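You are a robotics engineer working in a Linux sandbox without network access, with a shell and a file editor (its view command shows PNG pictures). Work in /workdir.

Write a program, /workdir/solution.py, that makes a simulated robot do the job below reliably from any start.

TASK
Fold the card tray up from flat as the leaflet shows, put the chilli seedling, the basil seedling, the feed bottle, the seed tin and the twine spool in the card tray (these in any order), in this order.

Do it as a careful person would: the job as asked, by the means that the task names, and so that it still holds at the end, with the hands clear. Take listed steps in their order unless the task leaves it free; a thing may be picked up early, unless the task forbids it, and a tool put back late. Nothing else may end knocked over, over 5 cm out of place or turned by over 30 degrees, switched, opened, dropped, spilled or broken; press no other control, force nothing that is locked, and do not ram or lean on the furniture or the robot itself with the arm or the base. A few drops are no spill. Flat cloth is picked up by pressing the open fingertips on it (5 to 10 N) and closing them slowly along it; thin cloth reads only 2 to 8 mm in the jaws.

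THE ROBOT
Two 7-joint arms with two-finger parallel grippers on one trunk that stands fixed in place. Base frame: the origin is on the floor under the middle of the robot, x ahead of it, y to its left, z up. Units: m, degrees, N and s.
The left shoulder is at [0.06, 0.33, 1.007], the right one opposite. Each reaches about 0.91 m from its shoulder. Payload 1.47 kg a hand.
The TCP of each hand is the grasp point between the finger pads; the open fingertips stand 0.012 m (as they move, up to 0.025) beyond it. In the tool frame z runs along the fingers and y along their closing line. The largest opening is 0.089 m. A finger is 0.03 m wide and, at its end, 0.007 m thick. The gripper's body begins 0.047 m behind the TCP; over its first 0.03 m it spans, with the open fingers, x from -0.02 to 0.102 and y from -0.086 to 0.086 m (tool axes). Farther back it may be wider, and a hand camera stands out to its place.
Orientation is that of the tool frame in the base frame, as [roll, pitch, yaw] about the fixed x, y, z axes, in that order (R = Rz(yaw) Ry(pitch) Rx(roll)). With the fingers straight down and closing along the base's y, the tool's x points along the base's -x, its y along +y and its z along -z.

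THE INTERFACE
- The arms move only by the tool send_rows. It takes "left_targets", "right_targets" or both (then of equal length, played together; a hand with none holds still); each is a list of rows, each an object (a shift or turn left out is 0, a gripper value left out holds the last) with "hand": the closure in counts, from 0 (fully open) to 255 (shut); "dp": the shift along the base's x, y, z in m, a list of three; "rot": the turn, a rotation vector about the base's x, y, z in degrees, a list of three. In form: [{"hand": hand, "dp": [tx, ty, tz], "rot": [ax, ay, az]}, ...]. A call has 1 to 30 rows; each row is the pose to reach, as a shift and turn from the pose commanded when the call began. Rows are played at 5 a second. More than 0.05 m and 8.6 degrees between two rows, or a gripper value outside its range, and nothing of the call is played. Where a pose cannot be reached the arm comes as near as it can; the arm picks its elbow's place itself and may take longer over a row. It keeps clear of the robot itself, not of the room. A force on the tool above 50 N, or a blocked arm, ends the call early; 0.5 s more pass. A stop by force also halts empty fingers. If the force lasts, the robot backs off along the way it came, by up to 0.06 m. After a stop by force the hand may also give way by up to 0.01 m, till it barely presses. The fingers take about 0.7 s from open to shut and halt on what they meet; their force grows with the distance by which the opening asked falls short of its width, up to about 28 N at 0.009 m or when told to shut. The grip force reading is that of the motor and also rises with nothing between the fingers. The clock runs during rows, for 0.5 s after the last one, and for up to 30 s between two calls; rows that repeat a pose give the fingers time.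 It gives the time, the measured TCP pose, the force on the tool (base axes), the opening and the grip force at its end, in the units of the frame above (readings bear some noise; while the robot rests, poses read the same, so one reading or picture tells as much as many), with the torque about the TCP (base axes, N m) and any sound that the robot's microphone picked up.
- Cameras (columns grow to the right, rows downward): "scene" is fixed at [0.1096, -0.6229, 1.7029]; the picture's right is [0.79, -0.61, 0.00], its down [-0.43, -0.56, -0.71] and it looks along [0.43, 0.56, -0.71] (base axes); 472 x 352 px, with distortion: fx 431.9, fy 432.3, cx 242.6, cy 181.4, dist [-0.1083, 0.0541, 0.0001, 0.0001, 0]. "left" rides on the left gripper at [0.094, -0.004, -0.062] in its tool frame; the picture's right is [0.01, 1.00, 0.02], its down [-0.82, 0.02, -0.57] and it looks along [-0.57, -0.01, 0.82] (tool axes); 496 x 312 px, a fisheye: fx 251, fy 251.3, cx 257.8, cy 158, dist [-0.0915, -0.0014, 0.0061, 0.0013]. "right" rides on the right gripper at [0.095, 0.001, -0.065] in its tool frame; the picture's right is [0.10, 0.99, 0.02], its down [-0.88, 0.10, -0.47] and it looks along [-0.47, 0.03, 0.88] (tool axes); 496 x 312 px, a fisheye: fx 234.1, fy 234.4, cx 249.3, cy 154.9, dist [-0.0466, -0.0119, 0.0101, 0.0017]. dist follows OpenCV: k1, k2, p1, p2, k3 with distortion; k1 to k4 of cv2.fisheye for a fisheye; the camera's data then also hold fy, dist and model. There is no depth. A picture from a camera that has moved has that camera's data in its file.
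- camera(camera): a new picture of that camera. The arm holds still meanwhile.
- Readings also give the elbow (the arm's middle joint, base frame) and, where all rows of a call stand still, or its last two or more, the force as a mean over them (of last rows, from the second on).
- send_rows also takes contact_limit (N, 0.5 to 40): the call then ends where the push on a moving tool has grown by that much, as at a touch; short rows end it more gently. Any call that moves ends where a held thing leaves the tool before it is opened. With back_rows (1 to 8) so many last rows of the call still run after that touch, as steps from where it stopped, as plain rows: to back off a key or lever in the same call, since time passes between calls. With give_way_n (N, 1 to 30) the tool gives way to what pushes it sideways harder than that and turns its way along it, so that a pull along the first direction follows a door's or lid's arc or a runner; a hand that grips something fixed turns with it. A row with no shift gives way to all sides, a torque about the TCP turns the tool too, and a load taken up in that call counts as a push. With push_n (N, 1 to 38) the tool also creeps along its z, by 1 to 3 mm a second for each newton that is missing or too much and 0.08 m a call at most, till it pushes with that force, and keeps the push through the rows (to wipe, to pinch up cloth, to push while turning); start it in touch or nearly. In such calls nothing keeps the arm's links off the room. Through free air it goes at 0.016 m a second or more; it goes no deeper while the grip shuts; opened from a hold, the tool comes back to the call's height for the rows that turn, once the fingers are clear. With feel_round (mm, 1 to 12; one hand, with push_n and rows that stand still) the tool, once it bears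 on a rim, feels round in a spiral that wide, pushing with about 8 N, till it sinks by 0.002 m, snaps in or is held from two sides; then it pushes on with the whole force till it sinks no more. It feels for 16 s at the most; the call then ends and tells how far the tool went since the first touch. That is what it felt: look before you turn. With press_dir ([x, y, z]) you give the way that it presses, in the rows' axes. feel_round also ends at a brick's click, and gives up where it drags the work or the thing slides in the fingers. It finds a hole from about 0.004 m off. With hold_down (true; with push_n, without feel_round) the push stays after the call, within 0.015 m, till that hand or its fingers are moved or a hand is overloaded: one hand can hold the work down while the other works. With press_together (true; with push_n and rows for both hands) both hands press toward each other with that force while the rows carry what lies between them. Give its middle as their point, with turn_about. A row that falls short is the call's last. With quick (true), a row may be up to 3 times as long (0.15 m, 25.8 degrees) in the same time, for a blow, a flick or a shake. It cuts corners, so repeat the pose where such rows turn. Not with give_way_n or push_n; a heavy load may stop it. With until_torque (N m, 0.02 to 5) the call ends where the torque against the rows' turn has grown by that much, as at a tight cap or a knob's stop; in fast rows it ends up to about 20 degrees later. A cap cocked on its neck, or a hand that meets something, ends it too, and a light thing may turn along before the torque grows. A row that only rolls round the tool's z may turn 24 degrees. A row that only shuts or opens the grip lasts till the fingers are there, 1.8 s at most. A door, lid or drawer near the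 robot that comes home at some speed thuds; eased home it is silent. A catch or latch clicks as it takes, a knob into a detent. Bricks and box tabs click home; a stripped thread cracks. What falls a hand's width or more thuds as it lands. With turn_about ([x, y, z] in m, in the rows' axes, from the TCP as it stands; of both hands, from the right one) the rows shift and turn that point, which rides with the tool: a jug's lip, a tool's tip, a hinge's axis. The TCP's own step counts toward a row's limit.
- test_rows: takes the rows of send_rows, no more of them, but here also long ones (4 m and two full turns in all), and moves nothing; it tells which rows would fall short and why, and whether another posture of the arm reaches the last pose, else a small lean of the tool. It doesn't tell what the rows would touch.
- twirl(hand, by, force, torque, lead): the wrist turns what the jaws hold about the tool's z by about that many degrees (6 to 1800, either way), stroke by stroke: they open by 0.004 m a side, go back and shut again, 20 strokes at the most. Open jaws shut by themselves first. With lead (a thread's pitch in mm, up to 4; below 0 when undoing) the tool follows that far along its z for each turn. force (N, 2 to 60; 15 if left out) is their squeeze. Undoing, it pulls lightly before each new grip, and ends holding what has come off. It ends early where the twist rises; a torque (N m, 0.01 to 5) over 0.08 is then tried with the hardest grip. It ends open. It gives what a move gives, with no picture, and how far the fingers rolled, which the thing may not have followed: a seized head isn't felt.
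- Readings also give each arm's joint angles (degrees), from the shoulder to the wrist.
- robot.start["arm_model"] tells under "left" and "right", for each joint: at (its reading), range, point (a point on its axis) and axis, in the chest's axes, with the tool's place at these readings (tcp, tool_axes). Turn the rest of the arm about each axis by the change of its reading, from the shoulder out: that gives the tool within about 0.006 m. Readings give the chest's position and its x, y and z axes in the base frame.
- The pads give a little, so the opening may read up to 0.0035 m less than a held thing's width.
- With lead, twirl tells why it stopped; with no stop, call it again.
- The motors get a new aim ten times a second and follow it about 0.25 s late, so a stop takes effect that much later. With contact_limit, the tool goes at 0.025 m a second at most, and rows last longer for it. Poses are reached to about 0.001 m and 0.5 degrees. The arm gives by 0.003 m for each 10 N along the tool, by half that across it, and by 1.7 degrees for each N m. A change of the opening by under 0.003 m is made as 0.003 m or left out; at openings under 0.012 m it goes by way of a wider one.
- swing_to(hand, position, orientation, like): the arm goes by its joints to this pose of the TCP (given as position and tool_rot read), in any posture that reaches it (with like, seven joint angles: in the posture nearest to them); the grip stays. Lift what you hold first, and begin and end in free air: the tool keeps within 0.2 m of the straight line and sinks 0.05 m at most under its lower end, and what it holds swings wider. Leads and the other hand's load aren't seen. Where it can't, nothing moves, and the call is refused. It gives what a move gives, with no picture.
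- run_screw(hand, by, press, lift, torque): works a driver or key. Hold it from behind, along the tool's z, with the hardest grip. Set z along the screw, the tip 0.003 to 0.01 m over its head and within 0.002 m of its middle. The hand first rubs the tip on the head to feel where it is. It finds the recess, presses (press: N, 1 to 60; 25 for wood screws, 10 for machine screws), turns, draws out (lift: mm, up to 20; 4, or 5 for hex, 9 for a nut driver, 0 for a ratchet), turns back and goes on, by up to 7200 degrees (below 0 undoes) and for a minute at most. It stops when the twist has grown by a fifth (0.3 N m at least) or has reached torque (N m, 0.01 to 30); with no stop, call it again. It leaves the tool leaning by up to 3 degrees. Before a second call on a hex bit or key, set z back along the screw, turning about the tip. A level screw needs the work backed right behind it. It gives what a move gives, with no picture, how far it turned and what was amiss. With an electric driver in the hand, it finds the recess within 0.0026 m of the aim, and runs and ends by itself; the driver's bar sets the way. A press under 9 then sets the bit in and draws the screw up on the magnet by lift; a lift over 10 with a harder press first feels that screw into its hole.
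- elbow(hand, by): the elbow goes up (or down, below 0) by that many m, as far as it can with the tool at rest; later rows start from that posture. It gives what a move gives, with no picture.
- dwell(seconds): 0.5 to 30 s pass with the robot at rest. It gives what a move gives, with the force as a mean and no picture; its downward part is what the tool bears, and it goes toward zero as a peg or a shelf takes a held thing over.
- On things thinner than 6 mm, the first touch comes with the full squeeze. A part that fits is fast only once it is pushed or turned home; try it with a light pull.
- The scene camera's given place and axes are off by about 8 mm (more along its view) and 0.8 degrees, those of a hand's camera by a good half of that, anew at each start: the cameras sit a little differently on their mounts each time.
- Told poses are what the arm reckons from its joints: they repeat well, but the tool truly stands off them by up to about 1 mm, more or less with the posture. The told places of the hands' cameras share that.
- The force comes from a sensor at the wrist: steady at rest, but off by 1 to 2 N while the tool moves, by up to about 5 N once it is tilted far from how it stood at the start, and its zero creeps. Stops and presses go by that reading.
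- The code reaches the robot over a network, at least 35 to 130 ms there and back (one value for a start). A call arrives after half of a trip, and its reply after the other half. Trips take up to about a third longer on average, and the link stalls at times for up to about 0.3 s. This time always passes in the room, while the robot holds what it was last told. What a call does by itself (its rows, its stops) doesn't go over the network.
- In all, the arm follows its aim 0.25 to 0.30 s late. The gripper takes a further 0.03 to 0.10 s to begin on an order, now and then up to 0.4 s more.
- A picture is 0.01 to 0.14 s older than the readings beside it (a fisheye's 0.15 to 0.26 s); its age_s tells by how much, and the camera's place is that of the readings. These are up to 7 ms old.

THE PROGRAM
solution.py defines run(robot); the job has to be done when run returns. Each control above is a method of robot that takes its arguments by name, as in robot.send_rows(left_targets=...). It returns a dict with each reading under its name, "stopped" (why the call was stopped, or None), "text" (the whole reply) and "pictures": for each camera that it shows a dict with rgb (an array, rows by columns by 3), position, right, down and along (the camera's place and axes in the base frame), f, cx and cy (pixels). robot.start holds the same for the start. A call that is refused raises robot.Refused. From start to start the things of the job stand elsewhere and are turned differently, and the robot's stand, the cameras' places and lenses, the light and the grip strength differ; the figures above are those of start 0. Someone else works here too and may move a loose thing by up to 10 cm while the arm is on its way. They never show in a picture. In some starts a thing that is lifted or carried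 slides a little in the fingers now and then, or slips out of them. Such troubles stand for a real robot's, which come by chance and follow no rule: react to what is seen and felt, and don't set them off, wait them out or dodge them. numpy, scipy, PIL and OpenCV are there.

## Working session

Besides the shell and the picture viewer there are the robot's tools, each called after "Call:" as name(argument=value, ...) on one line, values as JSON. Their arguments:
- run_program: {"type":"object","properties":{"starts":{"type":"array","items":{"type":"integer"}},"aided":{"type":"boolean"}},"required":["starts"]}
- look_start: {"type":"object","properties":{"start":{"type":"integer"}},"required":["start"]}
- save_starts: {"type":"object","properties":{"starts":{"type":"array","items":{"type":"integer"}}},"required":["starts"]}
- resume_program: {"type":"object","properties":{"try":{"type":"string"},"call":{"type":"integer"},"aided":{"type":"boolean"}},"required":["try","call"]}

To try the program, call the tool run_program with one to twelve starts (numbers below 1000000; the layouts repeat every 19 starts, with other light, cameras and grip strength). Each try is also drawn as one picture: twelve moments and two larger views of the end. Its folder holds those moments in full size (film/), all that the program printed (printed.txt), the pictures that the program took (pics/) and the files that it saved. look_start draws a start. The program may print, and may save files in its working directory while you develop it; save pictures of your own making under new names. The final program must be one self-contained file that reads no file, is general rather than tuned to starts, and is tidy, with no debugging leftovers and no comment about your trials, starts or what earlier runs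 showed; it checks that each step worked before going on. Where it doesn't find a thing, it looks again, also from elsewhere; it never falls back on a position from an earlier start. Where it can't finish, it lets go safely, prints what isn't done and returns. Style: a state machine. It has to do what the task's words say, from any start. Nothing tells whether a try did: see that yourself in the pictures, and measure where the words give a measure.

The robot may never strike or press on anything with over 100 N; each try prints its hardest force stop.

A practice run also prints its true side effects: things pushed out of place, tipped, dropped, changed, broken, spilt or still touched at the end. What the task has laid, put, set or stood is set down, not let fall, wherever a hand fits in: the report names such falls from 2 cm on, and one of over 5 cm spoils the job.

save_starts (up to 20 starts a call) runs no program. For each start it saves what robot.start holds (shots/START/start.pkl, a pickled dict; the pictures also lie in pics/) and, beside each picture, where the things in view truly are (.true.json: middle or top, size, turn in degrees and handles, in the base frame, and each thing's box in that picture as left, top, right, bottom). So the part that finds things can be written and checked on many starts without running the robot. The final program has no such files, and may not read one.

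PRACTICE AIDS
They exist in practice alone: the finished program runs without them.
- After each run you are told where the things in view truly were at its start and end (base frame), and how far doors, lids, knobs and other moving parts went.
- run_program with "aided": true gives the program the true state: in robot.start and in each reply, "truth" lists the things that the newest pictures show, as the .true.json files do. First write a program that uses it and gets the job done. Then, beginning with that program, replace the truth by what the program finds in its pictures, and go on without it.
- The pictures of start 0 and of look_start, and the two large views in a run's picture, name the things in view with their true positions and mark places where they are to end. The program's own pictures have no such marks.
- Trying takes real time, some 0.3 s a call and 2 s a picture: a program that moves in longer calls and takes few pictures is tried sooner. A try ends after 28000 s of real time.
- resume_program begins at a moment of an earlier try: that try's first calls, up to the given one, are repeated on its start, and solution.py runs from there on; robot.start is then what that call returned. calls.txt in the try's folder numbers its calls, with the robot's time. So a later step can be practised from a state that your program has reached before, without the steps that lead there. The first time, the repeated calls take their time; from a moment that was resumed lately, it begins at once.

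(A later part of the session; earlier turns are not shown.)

```bash
cd /workdir && cat src/40_eyes.py src/60_pack.py src/70_job.py
```

```text
class Eyes:
    """Takes pictures with the hands' cameras."""

    def __init__(self, rig):
        self.rig = rig
        self.mounts = {hand: np.zeros(6) for hand in HANDS}

    def snap(self, arm):
        self.rig.call("dwell", seconds=0.5)
        view = View(self.rig.call("camera", camera=arm.hand)["pictures"][arm.hand], self.mounts[arm.hand])
        for each in (self.rig.left, self.rig.right):
            pos, rot = each.tcp()
            for corners in hand_boxes(each.read("width"))[:4 if each is arm else None]:
                view.hide(pos + corners @ rot.T)
        return view

    def look(self, arm, target, azimuth, height):
        """A picture of a place, with the open fingers some height above it and clear of the line of sight."""
        rot = upright(azimuth)
        tip = target + height * Z + (0.4 * height - 0.06) * rot[:, 0]
        for _ in range(12):
            if arm.model.reaches(tip, rot):
                break
            tip = tip + 0.02 * unit((arm.model.shoulder - tip) * [1, 1, 0])
        arm.travel(tip, rot, OPEN, over=target[2] + 0.14)
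        return self.snap(arm)


# ---------------------------------------------------------------- packing

class Packer:
    """Moves the things with the right hand."""

    def __init__(self, rig, eyes, tray):
        self.arm, self.eyes, self.tray = rig.right, eyes, tray
        self.doubted = None  # a thing that a close view missed: finding it there once more settles that it is there

    @staticmethod
    def orientation(azimuth):
        """The wrist leans a little away from the camera, which lifts the camera and lengthens the reach."""
        rot = upright(azimuth)
        return leaning(rot, -rot[:, 0], 12)

    def obstacles(self, things):
        """The things and the tray's walls as upright posts: x, y, top and radius."""
        tray = self.tray
        w, l, h = tray.measures()
        corners = np.array([(-w, -l + 0.008), (w, -l + 0.008), (w, l - 0.008), (-w, l - 0.008)])
        rim = np.linspace(corners, np.roll(corners, -1, 0), 25).reshape(-1, 2)
        return np.array([[*tray.at(x, y, h + CARD), 0.002] for x, y in rim]
                        + [[*(t.top + (t.kind.height - t.kind.top) * Z), t.kind.width / 2] for t in things])

    @staticmethod
    def room(tip, azimuth, width, posts):
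        """The least gap between the posts and the hand's fingers, knuckles, links and camera."""
        x, y, depth = ((posts[:, :3] - tip) @ upright(azimuth)).T
        gaps = []
        for back, front, side, bottom in ((-0.023, 0.015, width / 2 + 0.011, 0), (-0.03, 0.012, width / 2 + 0.025, 0.042),
                                          (-0.04, 0.007, width / 2 + 0.05, 0.06), (0, 0.11, 0.05, 0.074)):
            level = np.hypot(x - x.clip(back, front), y - y.clip(-side, side)) - posts[:, 3]
            gaps.append(np.maximum(level, bottom + depth).min())
        return min(gaps)

    def best_pose(self, tip, width, azimuths, others):
        """The gap that the roomiest reachable azimuth leaves round the hand, and that azimuth."""
        posts = self.obstacles(others)
        ranked = sorted(((min(self.room(tip, a, width, posts), 0.015) - abs(a) * 1e-5, a) for a in azimuths), reverse=True)
        for gap, azimuth in ranked:
            if all(self.arm.model.reaches(tip + up * Z, self.orientation(azimuth), 0.005) for up in (0, 0.11)):
                return gap, azimuth
        return -1.0, 0.0

    def grip_point(self, thing):
        base = np.clip(thing.top[2] - thing.kind.top, self.tray["z"], self.tray["z"] + BOARD)
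        return np.r_[thing.top[:2], base + thing.kind.grip_height]

    def grasp(self, thing, things):
        return self.best_pose(self.grip_point(thing), thing.kind.width + 0.016, range(-90, 91, 10),
                              [other for other in things if apart(other.top, thing.top) > 0.015])

    def carrying_height(self, kind):
        return self.tray["z"] + 0.105 + kind.grip_height

    def feels(self):
        """Whether the jaws bear on something. The reading is noisy, so a close call takes several."""
        force, readings = 0.45, []
        while not readings or len(readings) < 6 and abs(np.mean(readings) - force) < 0.5 / math.sqrt(len(readings)):
            readings.append(self.arm.rig.call("dwell", seconds=0.5)["right_finger_force"])
        return np.mean(readings) > force

    def close_on(self, kind):
        """Feel for a thing's width and close a little beyond it, for a thin pot stands no more."""
        def bears_at(width):
            self.arm.go(width=width + 0.0056)  # the jaws make no fine steps, so each opening is reached from a wider one
            self.arm.go(width=width)
            return self.feels()

        self.arm.carrying = True
        for width in np.arange(kind.width + 0.002, 0.027, -0.0015):
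            if bears_at(width) and bears_at(width - 0.002):
                break

    def move_held(self, kind, tip, rot=None, **options):
        """Move a held thing, and feel whether it is still there whenever the arm stops. Tells whether it met something."""
        for _ in range(5):
            stopped = self.arm.go(tip, rot, **options)
            loose = "left the tool" in self.arm.rig.reply["text"]
            if not self.feels():
                self.release(kind)
                raise Trouble(f"the {kind.name} is not in the jaws")
            if not loose:
                return bool(stopped)
        raise Trouble(f"the arm keeps stopping with the {kind.name} in hand")

    def release(self, kind):
        self.arm.carrying = False
        self.arm.go(width=kind.width + 0.008, step=0.005)
        self.arm.go(np.r_[self.arm.aimed_tip()[:2], self.tray["z"] + 0.12], step=0.015)

    def pick(self, thing, things):
        """Check from just above that the thing is still there, close on it gently and lift it."""
        arm, kind = self.arm, thing.kind
        gap, azimuth = self.grasp(thing, things)
        if gap < -0.004:
            raise Trouble(f"there is no way to grip the {kind.name}")
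        hover = np.r_[thing.top[:2], self.tray["z"] + 0.108]
        arm.travel(hover, self.orientation(azimuth), kind.width + 0.016, hover[2] + 0.02)
        confirmed = self.doubted is not None and apart(self.doubted.top, thing.top) < 0.004
        if not confirmed and match_at([self.eyes.snap(arm)], thing, 2) < 0.5 * thing.match:
            self.doubted = thing
            raise Trouble(f"the {kind.name} does not seem to be where it was")
        arm.go(self.grip_point(thing), step=0.005, contact_limit=3)
        if arm.tip()[2] > self.grip_point(thing)[2] + 0.004:
            raise Trouble(f"the fingers met something on their way down to the {kind.name}")
        self.close_on(kind)
        self.move_held(kind, self.grip_point(thing) + 0.02 * Z, step=0.005)
        self.move_held(kind, np.r_[thing.top[:2], self.carrying_height(kind)], step=0.015)

    def free_place(self, kind, things):
        """Where and how to set a thing down.

        Tall things go toward the left end and back corners are filled first, so that the wrist leans over
        low things or none. The middle comes last.
        """
        tray, own_end = self.tray, 1 if kind.height > 0.06 else -1
        w, l, _ = tray.measures()
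        corners = [[(side * (w - 0.033), end * max(0.047, l - 0.06))] for end in (own_end, -own_end) for side in (1, -1)]
        anywhere = itertools.product(np.linspace(0.03 - w, w - 0.03, 5), np.linspace(0.04 - l, l - 0.04, 9))
        for places in (*corners, [(0, 0.003)], anywhere):
            tips = [tray.at(x, y, CARD + kind.grip_height) for x, y in places]
            options = [(*self.best_pose(tip, kind.width + 0.008, tray["yaw"] + np.arange(-75, 91, 15), things), tip)
                       for tip in tips if all(apart(tip, thing.top) > 0.043 for thing in things)]
            gap, azimuth, tip = max(options, key=lambda option: option[0], default=(-1.0, 0.0, None))
            if gap > -0.003:
                return tip, self.orientation(azimuth)
        raise Trouble(f"there is no room in the tray for the {kind.name}")

    def carry(self, kind, tip, rot):
        """Bring the held thing over a place."""
        self.move_held(kind, np.r_[tip[:2], self.carrying_height(kind)], rot, step=0.02)

    def set_down(self, kind, tip):
        """Lower the held thing until it stands, and let go."""
        if not self.move_held(kind, tip + 0.022 * Z, step=0.004, contact_limit=1.5):
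            self.move_held(kind, tip - 0.007 * Z, step=0.002, contact_limit=1.5)
        if self.arm.tip()[2] > tip[2] + 0.018:
            self.carry(kind, tip, None)
            raise Trouble(f"something is in the way of the {kind.name}")
        self.arm.relax()
        self.release(kind)

    def put_back(self, thing, things):
        self.carry(thing.kind, self.grip_point(thing), self.orientation(self.grasp(thing, things)[1]))
        self.set_down(thing.kind, self.grip_point(thing))


# ---------------------------------------------------------------- the state machine

# Working places for the tray's middle: how far behind the mat's front edge, and how far from the nearest thing.
WALLS_PLACE, RIGHT_END_PLACE, PACKING_PLACE = (0.14, 0.28), (0.11, 0.355), (0.1, 0.195)


class State(enum.Enum):
    FIND_BLANK = "finding the blank"
    MEASURE = "measuring the blank"
    FIND_TRAY = "finding the tray again"
    FIND_THINGS = "finding the things"
    SLIDE = "sliding the tray into reach"
    SWIVEL = "turning the tray square"
    HOLD = "holding the tray down"
    LIFT_WALL = "lifting a long wall"
    CREASE_WALL = "creasing a long wall"
    FOLD_EAR = "folding an ear in"
    SQUARE_WALL = "setting a long wall upright"
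    LIFT_FLAP = "lifting an inner wall"
    RAISE_END = "raising an end wall"
    ROLL_END = "rolling an inner wall in"
    LOCK_END = "pressing the tabs home"
    PICK = "picking a thing up"
    PUT = "putting a thing in the tray"
    DONE = "done"


# These come again for one step after another, so their tries are counted afresh for each.
PREPARATIONS = (State.FIND_TRAY, State.SLIDE, State.SWIVEL, State.HOLD)
MOST_TRIES = 6


def end_shapes(end, outers, bends):
    """Crease angles of an end, from its outer wall's angle and the whole bend of the two creases beyond."""
    return [{("outer", end): outer, ("top", end): min(bend, 10 + bend / 2, 88), ("inner", end): bend - min(bend, 10 + bend / 2, 88)}
            for outer in outers for bend in bends]


class Job:
    """Each state is a method that does one step, looks at what came of it and returns the next state with its arguments."""

    def __init__(self, robot):
        self.rig, self.tray = Rig(robot), Tray(table=0.74)
        self.eyes, self.folder = Eyes(self.rig), Folder(self.rig, self.tray)
        self.packer = Packer(self.rig, self.eyes, self.tray)
        self.mat_edge, self.mat_yaw, self.nearest_thing = None, 0.0, 0.0
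        self.locked, self.place, self.flap_lifted = set(), None, False
        self.things, self.placed, self.in_hand = [], [], None
        self.visits, self.mishaps = collections.Counter(), (Trouble, robot.Refused)

    def run(self, step=(State.FIND_BLANK,)):
        while step[0] is not State.DONE and self.visits[step] < MOST_TRIES:
            if step[0] not in PREPARATIONS:
                self.visits = collections.Counter({key: n for key, n in self.visits.items() if key[0] not in PREPARATIONS})
            self.visits[step] += 1
            try:
                step = getattr(self, step[0].name.lower())(*step[1:])
            except self.mishaps as trouble:
                print(f"While {step[0].value}: {trouble}")
                step = self.recover(step)
        self.finish(step[0])

    def recover(self, step):
        """Get the hands out of the way and choose the state that looks afresh."""
        self.hands_clear()
        if step[0] in (State.FIND_BLANK, State.MEASURE):
            return (State.FIND_BLANK,)
        if step[0] in (State.FIND_THINGS, State.PICK):
            return State.FIND_THINGS, len(self.placed)
        return (State.FIND_TRAY,)

    def hands_clear(self):
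        """Let go of any card and draw both hands back, the one that holds the tray down last."""
        for arm in sorted((self.rig.left, self.rig.right), key=lambda arm: arm.force()[2]):
            with contextlib.suppress(*self.mishaps):
                if arm.read("width") > arm.opening + 0.0015 and not arm.carrying:
                    arm.go(width=arm.read("width") + 0.02)
                self.folder.stand_back(arm.end)

    def finish(self, state):
        if self.rig.right.carrying:
            with contextlib.suppress(*self.mishaps):
                self.packer.put_back(self.in_hand, self.things)
        self.hands_clear()
        if state is State.DONE:
            print("The tray is folded and all five things stand in it.")
            return
        print(f"Gave up while {state.value}.")
        if len(self.locked) < 2:
            print("Not done: the tray is not fully folded.")
        for kind in KINDS:
            missing = kind.count - sum(thing.kind is kind for thing in self.packed())
            if missing:
                print(f"Not done: {missing} x {kind.name} not seen standing in the tray.")

    # ---- what comes next

    def rolled(self, end):
        return self.tray["outer", end] > 78 and self.tray["top", end] + self.tray["inner", end] > 150

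    def ajar(self, end):
        return bool(self.tray["outer", end] > 15 and not self.rolled(end))

    def next_fold(self):
        """The first step of the leaflet that the tray still lacks."""
        tray = self.tray
        for side in BOTH:
            if max(tray["ear", side, end] for end in BOTH) < 45 and tray["wall", side] < 66:
                return State.LIFT_WALL if tray["wall", side] < 24 else State.CREASE_WALL, side
        for end, side in itertools.product((1, -1), BOTH):
            if tray["ear", side, end] < 70:
                return State.FOLD_EAR, side, end
        end = 1 if -1 in self.locked else -1
        if self.rolled(end):
            return State.LOCK_END, end
        for side in BOTH:
            if self.visits[State.SQUARE_WALL, side, end] < self.visits[State.ROLL_END, end] + (end < 0):
                return State.SQUARE_WALL, side, end
        if self.ajar(end):
            return State.ROLL_END, end
        return State.RAISE_END if self.flap_lifted else State.LIFT_FLAP, end

    def next_step(self):
        """The next fold or pick, or first what it needs: the tray in the right place and a hand holding it."""
        if len(self.locked) == 2:
            return self.misplaced(PACKING_PLACE) or (State.PUT if self.rig.right.carrying else State.FIND_THINGS, len(self.placed))
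        step = self.next_fold()
        if step[0] is State.LOCK_END:
            return self.misplaced(self.place_for(step)) or step
        holder, side = (-1, step[1]) if step[0] in (State.LIFT_WALL, State.CREASE_WALL) else (-step[-1], 0)
        return self.misplaced(self.place_for(step)) or (step if self.folder.holds(holder, side) else (State.HOLD, holder, side))

    def place_for(self, step):
        """The right end needs more room while it lies flat. It is finished there if the right arm reaches it."""
        if step in ((State.LIFT_FLAP, -1), (State.RAISE_END, -1)):
            return RIGHT_END_PLACE
        in_reach = self.rig.right.model.reaches(self.tray.at(0, 0.02 - self.tray["length"] / 2), upright(0), 0.03)
        return self.place if self.place and in_reach and step[0] in (State.ROLL_END, State.LOCK_END) else WALLS_PLACE

    def way_to(self, place):
        """The shift that brings the right hand's hold on the tray to where it belongs at a working place."""
        depth, gap = place
        ahead, left, _ = turn(Z, self.mat_yaw).T
        goal = self.mat_edge + depth * ahead + (self.nearest_thing + gap) * left
        goal += ahead * np.clip(0.43 - goal[0], 0, 0.175 - depth)
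        return (goal - self.folder.hold_place() * left - self.tray.at(0, -self.folder.hold_place())) * [1, 1, 0]

    def misplaced(self, place):
        """The step that the tray needs to lie at a working place; once it has been there, it may drift a little."""
        tray, settled = self.tray, place == self.place
        if np.linalg.norm(self.way_to(place)) > (0.028 if settled else 0.014 + 0.003 * self.visits[State.SLIDE, place]):
            return State.SLIDE, place
        askew = 14 if settled or tray["wall", -1] > 10 else 5 + 1.5 * self.visits[State.SWIVEL,]
        if abs(tray["yaw"] - self.mat_yaw) > askew and tray["outer", 1] + tray["top", 1] < 10:
            return (State.SWIVEL,)
        self.place = place
        return None

    def inside(self, thing):
        return (np.abs(self.tray.local(thing.top)[:2]) < self.tray.measures()[:2]).all()

    def packed(self):
        return [thing for thing in self.things if self.inside(thing)]

    def waiting(self):
        """The things still to pack. One that fell into the tray is taken up again and set down, if the hand fits."""
        def fell(thing):
            return (all(apart(thing.top, other.top) > 0.02 for other in self.where_placed())
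                    and self.packer.grasp(thing, self.things)[0] > -0.003)

        return [thing for thing in self.things if not self.inside(thing) or fell(thing)]

    # ---- looking

    def observe(self, end, azimuth, offset=0.12):
        """Look at the tray from over one end, and bring its place and the creases there up to date."""
        tray, before = self.tray, dict(self.tray.values)
        lowest = 60 if self.visits[State.SQUARE_WALL, 1, -1] else 0
        choices = [[{("wall", side): a} for a in range(lowest, 121, 3)] for side in BOTH]
        if end not in self.locked:
            if self.visits[State.LIFT_FLAP, end]:
                choices.append(end_shapes(end, range(0, 71, 10), (0, 6, 11, 16, 22, 30, 45, 60))
                               + end_shapes(end, range(0, 91, 10), range(80, 181, 20)))
            choices += [[{("ear", side, end): a} for a in range(-60, 151, 5)]
                        for side in BOTH if tray["outer", end] < 20 and tray["wall", side] > 60]
        for retry, (azimuth, height) in enumerate(((azimuth, 0.18), (20, 0.25), (70, 0.3))):
            whole = retry or not offset
            view = self.eyes.look(self.rig.arm(end), tray.at(0, end * offset), self.mat_yaw + end * azimuth, height)
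            if whole:
                search_tray(view, tray, 0.14, range(-30, 31, 5))
            for reaches in ((10, 5), (4, 3)):
                fit_tray([view], tray, self.unknowns(end, whole), reaches=reaches)
                for shapes in choices:
                    choose_shape([view], tray, shapes)
                if self.ajar(end) and not whole:
                    tray["y"] = before["y"]
            if fit_tray([view], tray, self.unknowns(end, whole), reaches=(8,) * self.ajar(end) + (4, 3)) > 0.7:
                return
            tray.values.update(before)
        raise Trouble("the tray does not look as it should")

    def unknowns(self, end, whole):
        """What a view from over an end can tell. An end wall that stands ajar hides where the floor ends."""
        creases = tuple((crease, each) for each in BOTH if self.ajar(each) for crease in ("outer", "top", "inner"))
        return (PLACE if whole or not self.ajar(end) else ("x", "yaw")) + creases

    def find_blank(self):
        tray, left = self.tray, self.rig.left
        if self.visits[State.FIND_BLANK,] == 1:
            left.swing(np.array([0.45, 0.28, 1.04]), upright(90))
            self.rig.right.swing(np.array([0.42, -0.25, 1.0]), upright(-90))
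        for x, y, azimuth in ((0.45, 0.22, 90), (0.55, 0.2, 0), (0.45, 0.05, 60), (0.45, 0.38, 30)):
            tray.values.update(Tray(tray["z"]).values, x=x + 0.05, y=y)
            view = self.eyes.look(left, np.array([x, y, tray["z"]]), azimuth, 0.3)
            if (search_tray(view, tray, 0.3, range(-84, 91, 6), (0.95, 1.05)) > 0.25
                    and fit_tray([view], tray, PLACE + SIZE, [view.mount], (14, 8, 4, 3)) > 0.7):
                return (State.MEASURE,)
            view.mount[:] = 0
        raise Trouble("the blank is not to be seen")

    def measure(self):
        """Feel the table's height, then fit the blank's size and both cameras' mounts to views from all round."""
        tray, views = self.tray, []
        tray["z"] = self.folder.land(self.rig.left, tray.at(), upright(45), tolerance=0.025)
        for end in (1, -1):
            self.folder.stand_back(-end)
            looks = [(0.1, -80, 0.2), (0.08, 0, 0.15), (0.1, 90, 0.18)] + [(-0.03, 90, 0.3), (0, 0, 0.28)] * (end > 0)
            views += [self.eyes.look(self.rig.arm(end), tray.at() + end * y * Y, end * azimuth, height)
                      for y, azimuth, height in looks]
        if fit_tray(views, tray, PLACE + SIZE, list(self.eyes.mounts.values()), (18, 12, 8, 4, 3)) < 0.85:
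            raise Trouble("the views of the blank do not agree")
        self.mat_edge, self.mat_yaw = find_mat(views[3:5], tray)
        return State.FIND_THINGS, None

    def find_tray(self):
        self.hands_clear()
        for end in (1, -1)[:1 if self.locked else 2]:
            self.observe(end, 0, offset=0.06 * (end not in self.locked))
            self.folder.stand_back(end)
        return self.next_step()

    def look_round(self, centre):
        ahead = turn(Z, self.mat_yaw)[:, 0]
        return [self.eyes.look(self.rig.right, centre + x * ahead, self.mat_yaw + azimuth, 0.21)
                for x, azimuth in ((0.05, -90), (0, 0), (-0.05, 90))]

    def where_placed(self):
        return [thing._replace(top=self.tray.at(*thing.top)) for thing in self.placed]

    def find_things(self, _count):
        """See that what was set into the tray stands there, and look for the rest."""
        ahead, left, _ = turn(Z, self.mat_yaw).T
        self.folder.stand_back(1)
        self.things, beside = [], self.mat_edge + 0.18 * ahead - 0.28 * left
        if self.visits[State.PICK, 0]:
            views = self.look_round(self.tray.at())
            if fit_tray(views, self.tray, PLACE) < 0.6:
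                return (State.FIND_TRAY,)
            self.things = distinct([thing for thing in self.where_placed() if stands_in_tray(views, self.tray, thing)]
                                   + find_things(views, self.tray.at(), 0.16))
        for shift in (0, 0.12 * left, -0.12 * left, 0.12 * ahead):
            if len(self.things) < 5:
                self.things = distinct(self.things + find_things(self.look_round(beside + shift), beside + shift, 0.24))
        if not self.waiting():
            if len(self.things) < 5:
                raise Trouble("not all five things are to be seen")
            return (State.DONE,)
        if len(self.locked) == 2:
            return State.PICK, len(self.placed)
        self.nearest_thing = max((thing.top - self.mat_edge) @ left for thing in self.things)
        return self.next_step()

    # ---- laying the tray out

    def slide(self, place):
        self.place = None
        self.folder.stand_back(-1)
        self.folder.slide(self.way_to(place))
        self.observe(1, 20, offset=0)
        return self.next_step()

    def swivel(self):
        self.folder.stand_back(1)
        self.folder.swivel(self.mat_yaw - self.tray["yaw"])
        self.folder.stand_back(-1)
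        self.observe(1, 20, offset=0)
        return self.next_step()

    def hold(self, end, side):
        if abs(self.tray.local(self.rig.arm(-end).tip())[1]) < 0.1:
            self.folder.stand_back(-end)
        self.folder.hold(end, side)
        self.observe(-end, 90)
        return self.next_step()

    # ---- folding

    def lift_wall(self, side):
        self.folder.lift_wall(side, 14 if self.visits[State.LIFT_WALL, side] % 2 else 15.5)
        self.tray["wall", side] = 36
        self.observe(1, 90)
        return self.next_step()

    def crease_wall(self, side):
        self.folder.crease_wall(side, 160, 5 * self.visits[State.CREASE_WALL, side])
        self.tray.values.update({("wall", side): 81, ("ear", side, -1): -35, ("ear", side, 1): -35})
        self.observe(1, 90)
        return self.next_step()

    def fold_ear(self, side, end):
        self.folder.crease_ear(side, end, self.visits[State.FOLD_EAR, side, end])
        self.tray["ear", side, end] = 90
        self.observe(end, 90)
        return self.next_step()

    def square_wall(self, side, end):
        self.folder.square_wall(side, end)
        self.tray["wall", side] = 90
        self.observe(end, 0, offset=0.14)
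        return self.next_step()

    def lift_flap(self, end):
        self.flap_lifted = self.folder.lift_flap(end, 9 + self.visits[State.LIFT_FLAP, end])
        self.tray["top", end] = 16 * self.flap_lifted
        self.observe(end, 0, offset=0.14)
        return self.next_step()

    def raise_end(self, end):
        self.flap_lifted = False
        self.folder.raise_end(end)
        self.tray["outer", end] = 40
        self.observe(end, 0, offset=0.14)
        return self.next_step()

    def roll_end(self, end):
        self.rig.clicks = 0
        self.folder.roll_end(end, recrease=self.visits[State.ROLL_END, end] % 2)
        self.tray.values.update(end_shapes(end, [90], [180])[0])
        self.observe(end, 0, offset=0.14)
        return self.next_step()

    def lock_end(self, end):
        """An end is locked once both tabs have clicked. Without that it is pinched and pressed several times more."""
        tries = self.visits[State.LOCK_END, end]
        self.folder.lock_end(end, pinch=tries > 1)
        self.observe(end, 0, offset=0.14)
        if self.rolled(end) and tries + 2 * self.rig.clicks >= 4:
            if self.rig.clicks < 2:
                print(f"The {self.rig.arm(end).hand} end looks closed, but not both of its tabs were heard to click.")
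            self.tray.values.update(end_shapes(end, [90], [180])[0])
            self.locked.add(end)
        return self.next_step()

    # ---- packing

    def pick(self, count):
        thing = max(self.waiting(), key=lambda thing: min(self.packer.grasp(thing, self.things)[0], 0.004) - 0.006 * (thing.kind is BOTTLE))
        self.in_hand = thing
        self.packer.pick(thing, self.things)
        self.things = [other for other in self.things if other is not thing]
        return State.PUT, count

    def put(self, count):
        """Carry the thing over a free place, see that the tray is still under it, and set it down."""
        tray, thing = self.tray, self.in_hand
        tip, rot = self.packer.free_place(thing.kind, self.packed() + self.where_placed() * (len(self.things) < 4))
        self.packer.carry(thing.kind, tip, rot)
        if fit_tray([self.eyes.snap(self.rig.right)], copy.deepcopy(tray), PLACE, reaches=(6, 3)) < 0.5:
            raise Trouble("the tray is no longer where it was")
        self.packer.set_down(thing.kind, tip)
        self.placed.append(thing._replace(top=tray.local(tip + thing.top - self.packer.grip_point(thing)), match=1))
        return State.FIND_THINGS, count + 1


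def run(robot):
    Job(robot).run()
```

```bash
cd /workdir && cat src/50_fold.py; dev/odd 061
```

```text
# ---------------------------------------------------------------- folding

class Folder:
    """The folding strokes. One hand presses the floor down while the other works."""

    def __init__(self, rig, tray):
        self.rig, self.tray = rig, tray

    def clearance(self):
        """A height for the fingertips above every panel."""
        tray = self.tray
        ajar = any(15 < tray["outer", end] < 78 for end in BOTH)
        return max(tray["z"] + (0.1 if ajar else 0.06), *(outline[:, 2].max() for outline, _ in tray.panels())) + 0.025

    def hold_place(self):
        """How far from the floor's middle, toward its own end, a hand holds."""
        return self.tray["length"] / 2 - 0.062

    def crosswise(self, end, lean):
        """The jaws closing across the tray, the camera and the wrist's lean toward an end."""
        return leaning(upright(self.tray["yaw"] + 90 * end), end * self.tray.axes()[1], lean)

    def stand_back(self, end):
        place = np.array([0.42, 0.13 + 0.35 * end, self.tray["z"] + 0.2])
        if np.linalg.norm(self.rig.arm(end).tip() - place) > 0.01:
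            self.rig.arm(end).travel(place, upright(90 * end), None, place[2])

    def land(self, arm, spot, rot, tolerance=0.004):
        """Bring the shut fingers down on flat card; gives the height of the table under it."""
        above = self.clearance() - self.tray["z"] if self.tray["wall", -1] > 10 else 0.03
        arm.travel(spot + min(above, 0.07) * Z, rot, 0, self.tray["z"] + 0.14)
        table = arm.touch_down(0.08) - FINGER_HALF_WIDTH * abs(rot[2, 0]) - CARD
        if abs(table - self.tray["z"]) > tolerance:
            raise Trouble(f"the {arm.hand} hand did not come down on flat card")
        return table

    def hold(self, end, side):
        """Press the floor down; with a side, stand back from that long wall and brace against a push on it."""
        arm, tray = self.rig.arm(end), self.tray
        self.land(arm, tray.at(-0.025 * side, end * self.hold_place()), self.crosswise(end, 13))
        arm.hold_down(35 if side else 28, 0.33 * side * tray.axes()[0])

    def holds(self, end, side):
        arm = self.rig.arm(end)
        return arm.force()[2] > 12 and apart(arm.tip(), self.tray.at(-0.025 * side, end * self.hold_place())) < 0.016

    def slide(self, by):
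        tray = self.tray
        self.land(self.rig.left, tray.at(), upright(45))
        self.rig.left.drag([1.1 * by], 12)
        tray["x"], tray["y"], _ = tray.at() + by

    def swivel(self, degrees):
        """Turn the tray about the right hand's fingers, by its flat left end."""
        tray = self.tray
        pivot, spot = tray.at(0, -self.hold_place()), tray.at(0, tray["length"] / 2 + 0.075)
        self.land(self.rig.right, pivot, leaning(upright(-90), -Y, 18))
        self.rig.right.hold_down(6)
        self.land(self.rig.left, spot, upright(90))
        self.rig.left.drag([turn(Z, a) @ (spot - pivot) + pivot - spot for a in np.linspace(0, 1.25 * degrees, 7)[1:]], 15)
        tray["x"], tray["y"], _ = turn(Z, degrees) @ (tray.at() - pivot) + pivot
        tray["yaw"] += degrees

    def lift_edge(self, arm, hinge, out, length, angle, top, force, rot):
        """Raise a panel by the friction of the shut fingers on its free edge; tells whether they felt it come along.

        A flat panel's edge lies level with the fingers' very end, so it is first flexed once:
        that leaves it a little off the table, where the fingers' side gets a firm purchase on it.
        """
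        def edge(a):
            return length * (out * cosd(a) + Z * sind(a))

        def arc(first, last):
            return [(arm.aimed_tip() + edge(a) - edge(first), None, None) for a in np.linspace(first, last, 7)[1:]]

        def carried(first, last, push):
            arm.press(-out, push, arc(first, last))
            return arm.force() @ out > 0.3 * push

        def engage():
            if rise < 0.002:
                if arm.touch_down(0.02) > self.tray["z"] + 0.002:
                    raise Trouble("the fingers came down on the card")
                arm.press(-Z, 4, [(None, None, None)] * 2 + [(arm.aimed_tip() - 0.009 * out, None, None)], step=0.002)
            else:
                arm.go(beside + rise * Z - 0.008 * out, step=0.003)
            loaded = arm.aimed_tip() + arm.give((arm.force() @ out - force) * out)
            arm.press(-out, force, [(loaded, None, None)], rest=4, step=0.003)

        beside, rise = hinge + out * (length * cosd(angle) + FINGER_END + 0.005), length * sind(angle) - 0.008
        arm.travel(beside + max(rise, 0.006) * Z, rot, 0, self.clearance())
        engage()
        if angle < 4:
            if not carried(0, 22, force):
                arm.shift(0.04 * Z)
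                return False
            self.rig.call("dwell", seconds=1)
            carried(22, 11, 0.7 * force)
            arm.go(beside + 0.006 * Z, step=0.002)
            engage()
        middle = min(angle + 22, 44)
        lifted = carried(angle, middle, force) and carried(middle, 46, force)
        if lifted:
            arm.follow(arc(46, top))
        arm.shift(0.03 * Z + 0.025 * out, step=0.008)
        return lifted

    def lift_wall(self, side, force):
        tray = self.tray
        w, _, h = tray.measures()
        self.lift_edge(self.rig.left, tray.at(side * w, 0.02 - self.hold_place()), side * tray.axes()[0], h,
                       tray["wall", side], 72, force, self.crosswise(1, 0))

    def crease_wall(self, side, top, seconds):
        """Bend a raised long wall far over and keep it there, so that it springs back to upright."""
        arm, tray = self.rig.left, self.tray
        w, _, h = tray.measures()
        y, radius = 0.105 - self.hold_place(), h - 0.01

        def point(x, z):
            return tray.at(side * (w + x), y, z), None, None

        def bent(a):
            return point(radius * cosd(a) + CARD / 2 * sind(a) + FINGER_END, CARD / 2 * (1 - cosd(a)) + radius * sind(a))

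        arm.travel(point(h + 0.018, 0.01)[0], self.crosswise(1, 0), 0, self.clearance())
        arm.follow([point(0.011 + h * cosd(a), h * sind(a) - 0.018) for a in range(30, 90, 10)]
                   + [bent(a) for a in np.linspace(90, top, 13)], step=0.012)
        arm.go(bent(top)[0] - arm.give(arm.force()))
        self.rig.call("dwell", seconds=seconds)
        arm.follow([bent(a) for a in np.linspace(top, 90, 7)] + [point(0.04, 0.04)], step=0.012)

    def astride(self, side, end, x, y, z, width):
        """The jaws astride a long wall: the outer pad x outside the wall and y beyond the ear's crease."""
        w, l, _ = self.tray.measures()
        return self.tray.at(side * (w + x - width / 2), end * (l - CARD + y), z), self.crosswise(end, 8), width

    def crease_ear(self, side, end, seconds):
        """Sweep an ear right round against its wall, so that it springs back to a right angle."""
        arm = self.rig.arm(end)

        def point(x, y, width=0.0, z=0.022):
            return self.astride(side, end, x, y, z, width)

        arm.travel(*point(0.06, 0.036, 0.075), self.clearance())
        arm.follow([point(x, y, 0.042) for x, y in ((0, 0.042), (-0.015, 0.046), (-0.028, 0.04), (-0.04, 0.015), (-0.042, -0.008))]
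                   + [point(-0.031, -0.027, 0.03), point(-0.014, -0.032)], step=0.012)
        self.rig.call("dwell", seconds=seconds)
        arm.follow([point(-0.031, -0.027), point(-0.04, -0.01), point(-0.038, 0.024), point(-0.038, 0.024, z=0.08)], step=0.012)

    def square_wall(self, side, end):
        """Set a long wall just short of upright: any farther in, it would catch the inner walls' sides."""
        arm = self.rig.arm(end)

        def point(x, width, z=0.04):
            return self.astride(side, end, x, -0.027, z, width)

        arm.travel(*point(0.025, 0.04), self.clearance())
        arm.follow([point(0.0045, 0.005), point(0.0045, 0.005)], step=0.004)
        arm.follow([point(0.016, 0.03), point(0.016, 0.03, 0.08)], step=0.01)

    def lengthwise(self, end, u, z, lean, width):
        """The jaws closing along the tray: the outer pad's end u inside an end's crease, the wrist leaning out."""
        tray = self.tray
        return (tray.at(0, end * (tray["length"] / 2 - u - width / 2 * cosd(lean)), z + width / 2 * sind(lean)),
                leaning(upright(tray["yaw"]), end * tray.axes()[1], lean), width)

    def lift_flap(self, end, force):
        """Bend an end's inner wall up a little, so that a finger fits under it."""
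        tray = self.tray
        _, l, h = tray.measures()
        return self.lift_edge(self.rig.arm(end), tray.at(0, end * (l + h + 0.0015)), end * tray.axes()[1], h + 0.0045,
                              max(0, tray["top", end] + tray["inner", end] - 8), 58, force, upright(tray["yaw"]))

    def raise_end(self, end):
        """Pinch the lifted inner wall and draw the end wall upright by it."""
        arm, h = self.rig.arm(end), self.tray["height"]
        outer, inner, depth = h + 0.0015, h + 0.0045, 0.024

        def grip(wall, flap, lean, width):
            return self.lengthwise(end, depth * sind(lean) - outer * cosd(wall) - inner * cosd(flap) - CARD / 2,
                                   outer * sind(wall) + inner * sind(flap) - depth * cosd(lean), lean, width)

        arm.travel(*self.lengthwise(end, -outer - inner, 0.006, 30, 0.05), self.clearance())
        arm.follow([grip(3, 32, 30, 0.045), grip(8, 45, 30, 0.035), grip(14, 55, 30, 0.02), grip(18, 60, 30, 0),
                    (None, None, None)], step=0.007)
        if not 0.001 < arm.read("width") < 0.007:
            raise Trouble("the jaws missed the inner wall")
        arm.follow([grip(a, max(a, 60), 90 - max(a, 60), 0) for a in range(24, 91, 6)])
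        arm.follow([self.lengthwise(end, -0.055, 0.1, 0, 0.05), self.lengthwise(end, -0.055, 0.14, 0, 0.05)], step=0.01)

    def crease_top(self, end):
        """Push an end that has sprung open upright again, and press the narrow strip on its top level."""
        arm, h = self.rig.arm(end), self.tray["height"]
        arc = [self.lengthwise(end, -(h + 0.005) * cosd(a) - FINGER_END, CARD / 2 + (h + 0.005) * sind(a), 0, 0)
               for a in range(22, 93, 10)]
        arm.travel(*arc[0], self.clearance())
        arm.follow(arc, step=0.006)
        for force in (12, 24, 33):
            arm.go(self.lengthwise(end, 0.003, h + 0.001, 0, 0)[0] + arm.give(-force * Z), step=0.003)
        self.rig.call("dwell", seconds=6)
        arm.relax()
        arm.follow(arc[::-1], step=0.006)

    def roll_end(self, end, recrease):
        """Wipe the inner wall over the ears and down inside."""
        arm, h = self.rig.arm(end), self.tray["height"]

        def outer(u, z, lean, width):
            return self.lengthwise(end, u, z, lean, width)

        def inner(u, z, lean, width):
            return outer(u - width * cosd(lean), z - width * sind(lean), lean, width)

        if self.tray["top", end] + self.tray["inner", end] < 50:
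            arm.travel(*inner(-0.11, 0.055, 0, 0), self.clearance())
            arm.follow([inner(-0.055, 0.065, 15, 0), inner(-0.025, h + 0.018, 25, 0)], step=0.01)
            wipe = [inner(0.018 * sind(a) - 0.002, h + 0.002 + 0.018 * cosd(a), 25, 0.024) for a in range(0, 111, 22)]
        else:
            if recrease:
                self.crease_top(end)
            arm.travel(*outer(-0.1, 0.014, 40, 0.07), self.clearance())
            arm.follow([outer(-0.06, 0.018, 40, 0.07), outer(-0.002, h - 0.015, 40, 0.07)], step=0.008)
            wipe = [outer(-0.002, h - 0.012, 40, 0.03)]
        arm.follow(wipe + [outer(-0.002, h - 0.02, 12, 0.024), outer(-0.002, h - 0.028, 0, 0.024)], step=0.004)
        # The fingers come up before they open: a loaded fingertip would stick to the card and buckle.
        arm.follow([outer(-0.003, h - 0.006, 0, width) for width in (0.024, 0.042)], step=0.004)
        self.pinch_end(end)

    def pinch_end(self, end):
        """From astride an end, squeeze its two walls together until the tabs stand over their slots.

        The tray jerks as the tabs snap past the floor, so the other hand stops pressing first.
        """
        arm, h = self.rig.arm(end), self.tray["height"]
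        arm.go(*self.lengthwise(end, -0.003, 0.011, 0, 0.042), step=0.004)
        for _ in range(3):
            self.rig.arm(-end).relax()
            arm.follow([self.lengthwise(end, -0.002, 0.011, 0, 0.026), self.lengthwise(end, -0.002, 0.016, 0, 0.01)], step=0.004)
            arm.go(width=0)
            thickness = arm.read("width")
            arm.go(width=0.03, step=0.015)
            if thickness < TOP_STRIP + CARD + 0.0003:
                break
        arm.go(*self.lengthwise(end, -0.012, h + 0.03, 0, 0.03), step=0.015)

    def lock_end(self, end, pinch):
        """Press on an end wall's top to drive its tabs home."""
        arm, h = self.rig.arm(end), self.tray["height"]
        if pinch:
            arm.travel(*self.lengthwise(end, -0.005, h + 0.01, 0, 0.042), self.clearance())
            self.pinch_end(end)
        arm.travel(*self.lengthwise(end, 0.005, h + 0.014, 0, 0), self.clearance())
        arm.touch_down(0.02)
        for force in (12, 23):
            arm.go(arm.tip() + arm.give(-force * Z), step=0.003)
        arm.relax()


== 061_start247017 find_tray() x6 lift_wall(-1,) x2 put(4,) x6 
      1 While putting a thing in the tray: the tray is no longer where it was
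      1   [589] right ['right hand out of reach, approached as far as the arm can: row 14 (row 14: joint 7 at its end (1 is at the shoulder); short by 0.016 m
      1 While putting a thing in the tray: the right arm does not reach far enough
      1   [590] right ['right hand out of reach, approached as far as the arm can: row 3 (row 3: joint 7 at its end (1 is at the shoulder); short by 0.004 m a
      1   [591] right ['right hand out of reach, approached as far as the arm can: row 2 (row 2: joint 7 at its end (1 is at the shoulder); short by 0.004 m a
      1   [596] right ['right hand out of reach, approached as far as the arm can: row 1 (row 1: joint 7 at its end (1 is at the shoulder); short by 0.015 m a
== 061_start304004 find_things(4,) x2 pick(4,) x2 
      1 While picking a thing up: the feed bottle is not in the jaws
== 061_start380000 
== 061_start399001 swivel() x2 
== 061_start418002 find_tray() x3 swivel() x4 
      1   [60] left ['stopped in row 8 (left hand): the force on the tool passed its limit at 50 N (the readings are from after the stop); the commanded pose 
      1 While turning the tray square: the left arm's move was stopped by a hard push
      1   [77] left ['stopped in row 7 (left hand): the force on the tool passed its limit at 50 N (the readings are from after the stop); the commanded pose 
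      1 While turning the tray square: the left arm's move was stopped by a hard push
      1   [94] left ['stopped in row 4 (left hand): the force on the tool passed its limit at 50 N (the readings are from after the stop); the commanded pose 
      1 While turning the tray square: the left arm's move was stopped by a hard push
== 061_start437005 put(1,) x2 
      1 While putting a thing in the tray: something is in the way of the twine spool
== 061_start456006 find_things(4,) x6 find_tray() x6 swivel() x2 
      1 Gave up while finding the things.
      1 Not done: 1 x seed tin not seen standing in the tray.
      1 Not done: 1 x feed bottle not seen standing in the tray.
      1 Not done: 2 x seedling not seen standing in the tray.
      1 Not done: 1 x twine spool not seen standing in the tray.
== 061_start475007 
== 061_start494010 
== 061_start513011 
```

```bash
cd /workdir && dev/lg 061_start456006 200 | tail -40; dev/lg 061_start247017 200 | tail -30; ls runs/061_start456006 | tail -30; cat dev/j.py dev/t14.py dev/t17.py
```

```text
[266] 587s roll_end(-1,) row=90 rwt=88 riw=92 s0.89
  [282] right ['heard: click, click', "stopped in row 9 (right hand): the force on the tool changed by as much as was asked
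[280] 598s lock_end(-1,)  s0.89
[288] 622s slide((0.14,0.28),) at [0.4343 0.1492] 14 lbe=95 s0.93
[298] 645s hold(-1,0)  s0.92
[307] 678s lift_flap(1,) lwt=6 s0.96
[325] 693s raise_end(1,) low=39 lwt=17 s0.92
  [343] left ['heard: click, click']
[332] 726s roll_end(1,) low=90 lwt=88 liw=92 s0.96
[349] 737s lock_end(1,)  s0.96
[357] 761s slide((0.1,0.195),) at [0.4294 0.0602] 15 s0.99
[367] 777s find_things(0,) tin0.78 tle0.69 ool0.55 ing0.42 ing0.37
[377] 817s pick(0,) seed tin w0.0385 18.0N
[404] 835s put(0,) 
[414] 868s find_things(1,) tin1.00 tle0.64 ool0.50 ing0.44 ing0.37
[432] 909s pick(1,) twine spool w0.0367 17.6N
[459] 928s put(1,) 
[469] 962s find_things(2,) tin1.00 ool1.00 tle0.67 ing0.43 ing0.33
[487] 1010s pick(2,) seedling w0.0329 1.3N
[521] 1030s put(2,) 
[531] 1063s find_things(3,) tin1.00 ool1.00 ing1.00 tle0.69 ing0.30
[549] 1109s pick(3,) seedling w0.0336 1.2N
[581] 1132s put(3,) 
[594] 1144s find_things(4,) 
[603] 1159s find_tray()  s0.99
[608] 1172s find_things(4,) 
[617] 1187s find_tray()  s0.98
[622] 1199s find_things(4,) 
[631] 1215s find_tray()  s0.96
[636] 1227s find_things(4,) 
[645] 1243s find_tray()  s0.97
[650] 1255s find_things(4,) 
[659] 1270s find_tray()  s0.97
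[664] 1282s find_things(4,) 
[673] 1297s find_tray()  s0.98
Gave up while finding the things.
Not done: 1 x seed tin not seen standing in the tray.
Not done: 1 x feed bottle not seen standing in the tray.
Not done: 2 x seedling not seen standing in the tray.
Not done: 1 x twine spool not seen standing in the tray.
  [591] right ['right hand out of reach, approached as far as the arm can: row 2 (row 2: joint 7 at its end (1 is at the shoulder); short by 0.004 m and 8.0 degrees)']
[590] 1189s find_tray()  s0.80
  [596] right ['right hand out of reach, approached as far as the arm can: row 1 (row 1: joint 7 at its end (1 is at the shoulder); short by 0.015 m and 7.0 degrees)']
[595] 1190s put(4,) 
While putting a thing in the tray: the right arm does not reach far enough
  [597] right ['right hand out of reach, approached as far as the arm can: row 2 (row 2: joint 7 at its end (1 is at the shoulder); short by 0.004 m and 8.0 degrees)']
  [598] right ['right hand out of reach, approached as far as the arm can: row 2 (row 2: joint 7 at its end (1 is at the shoulder); short by 0.004 m and 8.0 degrees)']
[597] 1202s find_tray()  s0.79
  [603] right ['right hand out of reach, approached as far as the arm can: row 1 (row 1: joint 7 at its end (1 is at the shoulder); short by 0.015 m and 7.0 degrees)']
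[602] 1203s put(4,) 
While putting a thing in the tray: the right arm does not reach far enough
  [604] right ['right hand out of reach, approached as far as the arm can: row 2 (row 2: joint 7 at its end (1 is at the shoulder); short by 0.004 m and 8.0 degrees)']
  [605] right ['right hand out of reach, approached as far as the arm can: row 2 (row 2: joint 7 at its end (1 is at the shoulder); short by 0.004 m and 8.0 degrees)']
[604] 1215s find_tray()  s0.81
  [610] right ['right hand out of reach, approached as far as the arm can: row 1 (row 1: joint 7 at its end (1 is at the shoulder); short by 0.015 m and 7.0 degrees)']
[609] 1216s put(4,) 
While putting a thing in the tray: the right arm does not reach far enough
  [611] right ['right hand out of reach, approached as far as the arm can: row 2 (row 2: joint 7 at its end (1 is at the shoulder); short by 0.004 m and 8.0 degrees)']
  [612] right ['right hand out of reach, approached as far as the arm can: row 2 (row 2: joint 7 at its end (1 is at the shoulder); short by 0.004 m and 8.0 degrees)']
[611] 1228s find_tray()  s0.80
  [617] right ['right hand out of reach, approached as far as the arm can: row 1 (row 1: joint 7 at its end (1 is at the shoulder); short by 0.015 m and 7.0 degrees)']
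[616] 1228s put(4,) 
While putting a thing in the tray: the right arm does not reach far enough
  [618] right ['right hand out of reach, approached as far as the arm can: row 2 (row 2: joint 7 at its end (1 is at the shoulder); short by 0.004 m and 8.0 degrees)']
  [619] right ['right hand out of reach, approached as far as the arm can: row 2 (row 2: joint 7 at its end (1 is at the shoulder); short by 0.004 m and 8.0 degrees)']
[618] 1239s find_tray()  s0.78
  [624] right ['right hand out of reach, approached as far as the arm can: row 1 (row 1: joint 7 at its end (1 is at the shoulder); short by 0.011 m and 8.0 degrees)']
  [625] right ['right hand out of reach, approached as far as the arm can: row 2 (row 2: joint 7 at its end (1 is at the shoulder); short by 0.004 m and 8.0 degrees)']
Gave up while putting a thing in the tray.
Not done: 1 x feed bottle not seen standing in the tray.
p549.pkl
p552.pkl
p585.pkl
p597.pkl
p600.pkl
p603.pkl
p607.pkl
p611.pkl
p614.pkl
p617.pkl
p621.pkl
p625.pkl
p628.pkl
p631.pkl
p635.pkl
p639.pkl
p642.pkl
p645.pkl
p649.pkl
p653.pkl
p656.pkl
p659.pkl
p663.pkl
p667.pkl
p670.pkl
p673.pkl
p677.pkl
pics
printed.txt
solution.py
ITEMS=('chilli seedling','basil seedling','feed bottle','seed tin','twine spool')
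def truekey(k):
    S={-1:'front',1:'back'}; E={-1:'right',1:'left'}
    if k[0]=='wall': return 'card tray %s wall'%S[k[1]]
    if k[0]=='ear': return 'card tray %s %s ear'%(E[k[2]],S[k[1]])
    return 'card tray %s %s'%(E[k[1]],{'outer':'outer wall','top':'wall top','inner':'inner wall'}[k[0]])
_last={}
def summary(j,name):
    t=j.tray; T=TR.get('card tray'); out=[]
    if name in('find_things','pick','put'):
        if name=='find_things':
            for th in j.things:
                e=min([apart(th.top,TR[n]['centre']) for n in ITEMS if n in TR and th.kind.name in n],default=0)
                out.append('%s%.2f%s'%(th.kind.name[-3:],th.match,'/e%.0f'%(e*1e3) if e>0.0025 else ''))
        if name=='pick' and j.in_hand: out.append('%s w%.4f %.1fN'%(j.in_hand[0].name,j.rig.right.read('width'),j.rig.right.read('finger_force')))
        return ' '.join(out)
    if T: out.append('e%.1f,%.1f,%.1f'%(*((t.at()[:2]-T['centre'][:2])*1e3),t['yaw']-T['yaw']-90))
    if name=='measure': out.append('LWh %s %s mat %s %.0f'%(np.array([t[k] for k in SIZE]),T and T['size'][:2],j.mat_edge,j.mat_yaw))
    if name in('slide','swivel'): out.append('at %s %.0f'%(t.at()[:2],t['yaw']))
    for k,a in t.values.items():
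        if isinstance(k,tuple):
            tv=TR.get(truekey(k),{}).get('now'); p=_last.get(k,(0,0))
            if abs(a-p[0])>4 or (tv is not None and abs(tv-(p[1] or 0))>6):
                out.append('%s=%.0f%s'%(''.join(w[0] for w in truekey(k).split()[2:]),a,'' if tv is None or abs(tv-a)<5 else '(%.0f)'%tv)); _last[k]=(a,tv)
    return ' '.join(out)+' s%.2f'%_share[0]
_share=[0]; _fit=fit_tray
def fit_tray(*a,**k):
    _share[0]=_fit(*a,**k); return _share[0]
def _wrap(name):
    f=getattr(Job,name)
    def g(self,*a):
        n0=NC[0]
        pickle.dump(dict(step=(name,a),tray={k:float(v) for k,v in self.tray.values.items()},mounts={k:v.tolist() for k,v in self.eyes.mounts.items()},
            mat=(None if self.mat_edge is None else self.mat_edge.tolist(),float(self.mat_yaw),float(self.nearest_thing)),locked=self.locked,place=self.place,flap=bool(self.flap_lifted),
            visits={(k[0].name,)+k[1:]:v for k,v in self.visits.items() if k[0] is not State.FIND_TRAY},placed=[(KINDS.index(t.kind),t.top.tolist(),float(t.radius)) for t in self.placed]),open('j%03d.pkl'%n0,'wb'))
        try: return f(self,*a)
        finally: log('[%d] %.0fs %s%s %s'%(n0,self.rig.reply['clock'],name,re.sub(r'<State.(\w+):.*>|[ ]',r'\1',str(a)),summary(self,name)))
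    setattr(Job,name,g)
for _s in State:
    if _s is not State.DONE: _wrap(_s.name.lower())
def run(robot):
    try:
        if 'SAVED' not in globals():
            _note(robot.start); return Job(robot).run()
        n,S=SAVED; g=devrig(robot,n); j=Job(robot)
        for a,b in((j.rig.left,g.left),(j.rig.right,g.right)): a.aim,a.crept=b.aim,b.crept
        j.tray.values.update(S['tray']); j.locked=S['locked']; j.mat_edge,j.mat_yaw,j.nearest_thing=np.array(S['mat'][0]),*S['mat'][1:]
        for h in HANDS: j.eyes.mounts[h][:]=S['mounts'][h]
        j.place=S.get('place'); j.flap_lifted=S.get('flap'); j.visits.update({(State[k[0]],)+k[1:]:v for k,v in S.get('visits',{}).items()}); j.placed=[Thing(KINDS[k],np.array(p),r,1) for k,p,r in S.get('placed',[])]
        step=(State[S['step'][0].upper()],*S['step'][1]); j.visits[step]=max(0,j.visits[step]-1)
        if 'trial' in globals(): return trial(j)
        j.run((State[S['step'][0].upper()],*S['step'][1]))
    except Exception: log(traceback.format_exc())
import S
from S import *
def mounts(run):
    f=sorted(glob.glob('/workdir/runs/%s/j*.pkl'%run))[-1]; return {k:np.array(v) for k,v in pickle.load(open(f,'rb'))['mounts'].items()}
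NAMES={'chilli seedling':SEEDLING,'basil seedling':SEEDLING,'feed bottle':BOTTLE,'seed tin':TIN,'twine spool':SPOOL}
if __name__=='__main__':
  for run,ns in (('036_start16',(453,456,459)),('036_start16',(409,412,415)),('036_start16',(316,319,322)),('033_start3',(481,484,487)),('033_start3',(390,393,396))):
    M=mounts(run); vs=[load(run,n,M) for n in ns]; T={}
    for v in vs: T.update(v.T)
    print(run,ns)
    for name,k in NAMES.items():
        if name not in T: continue
        t=T[name]; top=np.r_[t['centre'][:2],t['foot_top_z'][0]+k.top*t['size'][2]/k.height]
        g=level_grid(top,0.04,FINE_STEP); c=np.linalg.norm(g-top,axis=2)
        m=np.array([top_matches(vs,k,g+dz*Z,k.radius*np.linspace(.86,1.1,7)) for dz in(-.003,0,.003)])[...,c<0.005]
        cols=np.concatenate([((sample(v.logs,v.project(g))-v.exposure)@TINTS)[c<0.8*k.radius] for v in vs])
        lk=np.exp(-0.5*(((cols-k.colour)/[0.35,0.22,0.2])**2).sum(1)).mean()*2.5
        print('  %-16s size %s m%.2f r%d like %.2f'%(name,t['size'],m.max(),m.max((0,2)).argmax(),lk),np.percentile(cols,[25,50,75],axis=0).T.round(2).tolist())
from t14 import *
exec(open('dev/j.py').read().split('_last={}')[0])
run=sys.argv[1]; M=mounts(run); ims=[]
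for n in map(int,sys.argv[2:]):
    v=load(run,n,M); s=pickle.load(open('runs/%s/j%03d.pkl'%(run,n),'rb')); t=Tray(0); t.values.update(s['tray'])
    a=overlay(v,t,2); T=v.T
    if 'card tray' in T: t.values.update(x=T['card tray']['centre'][0],y=T['card tray']['centre'][1])
    for k in t.values:
        if isinstance(k,tuple) and truekey(k) in T: t[k]=T[truekey(k)]['now']
    ims+=[a[:,150:850],overlay(v,t,2)[:,150:850]]
mont(ims,2)
```

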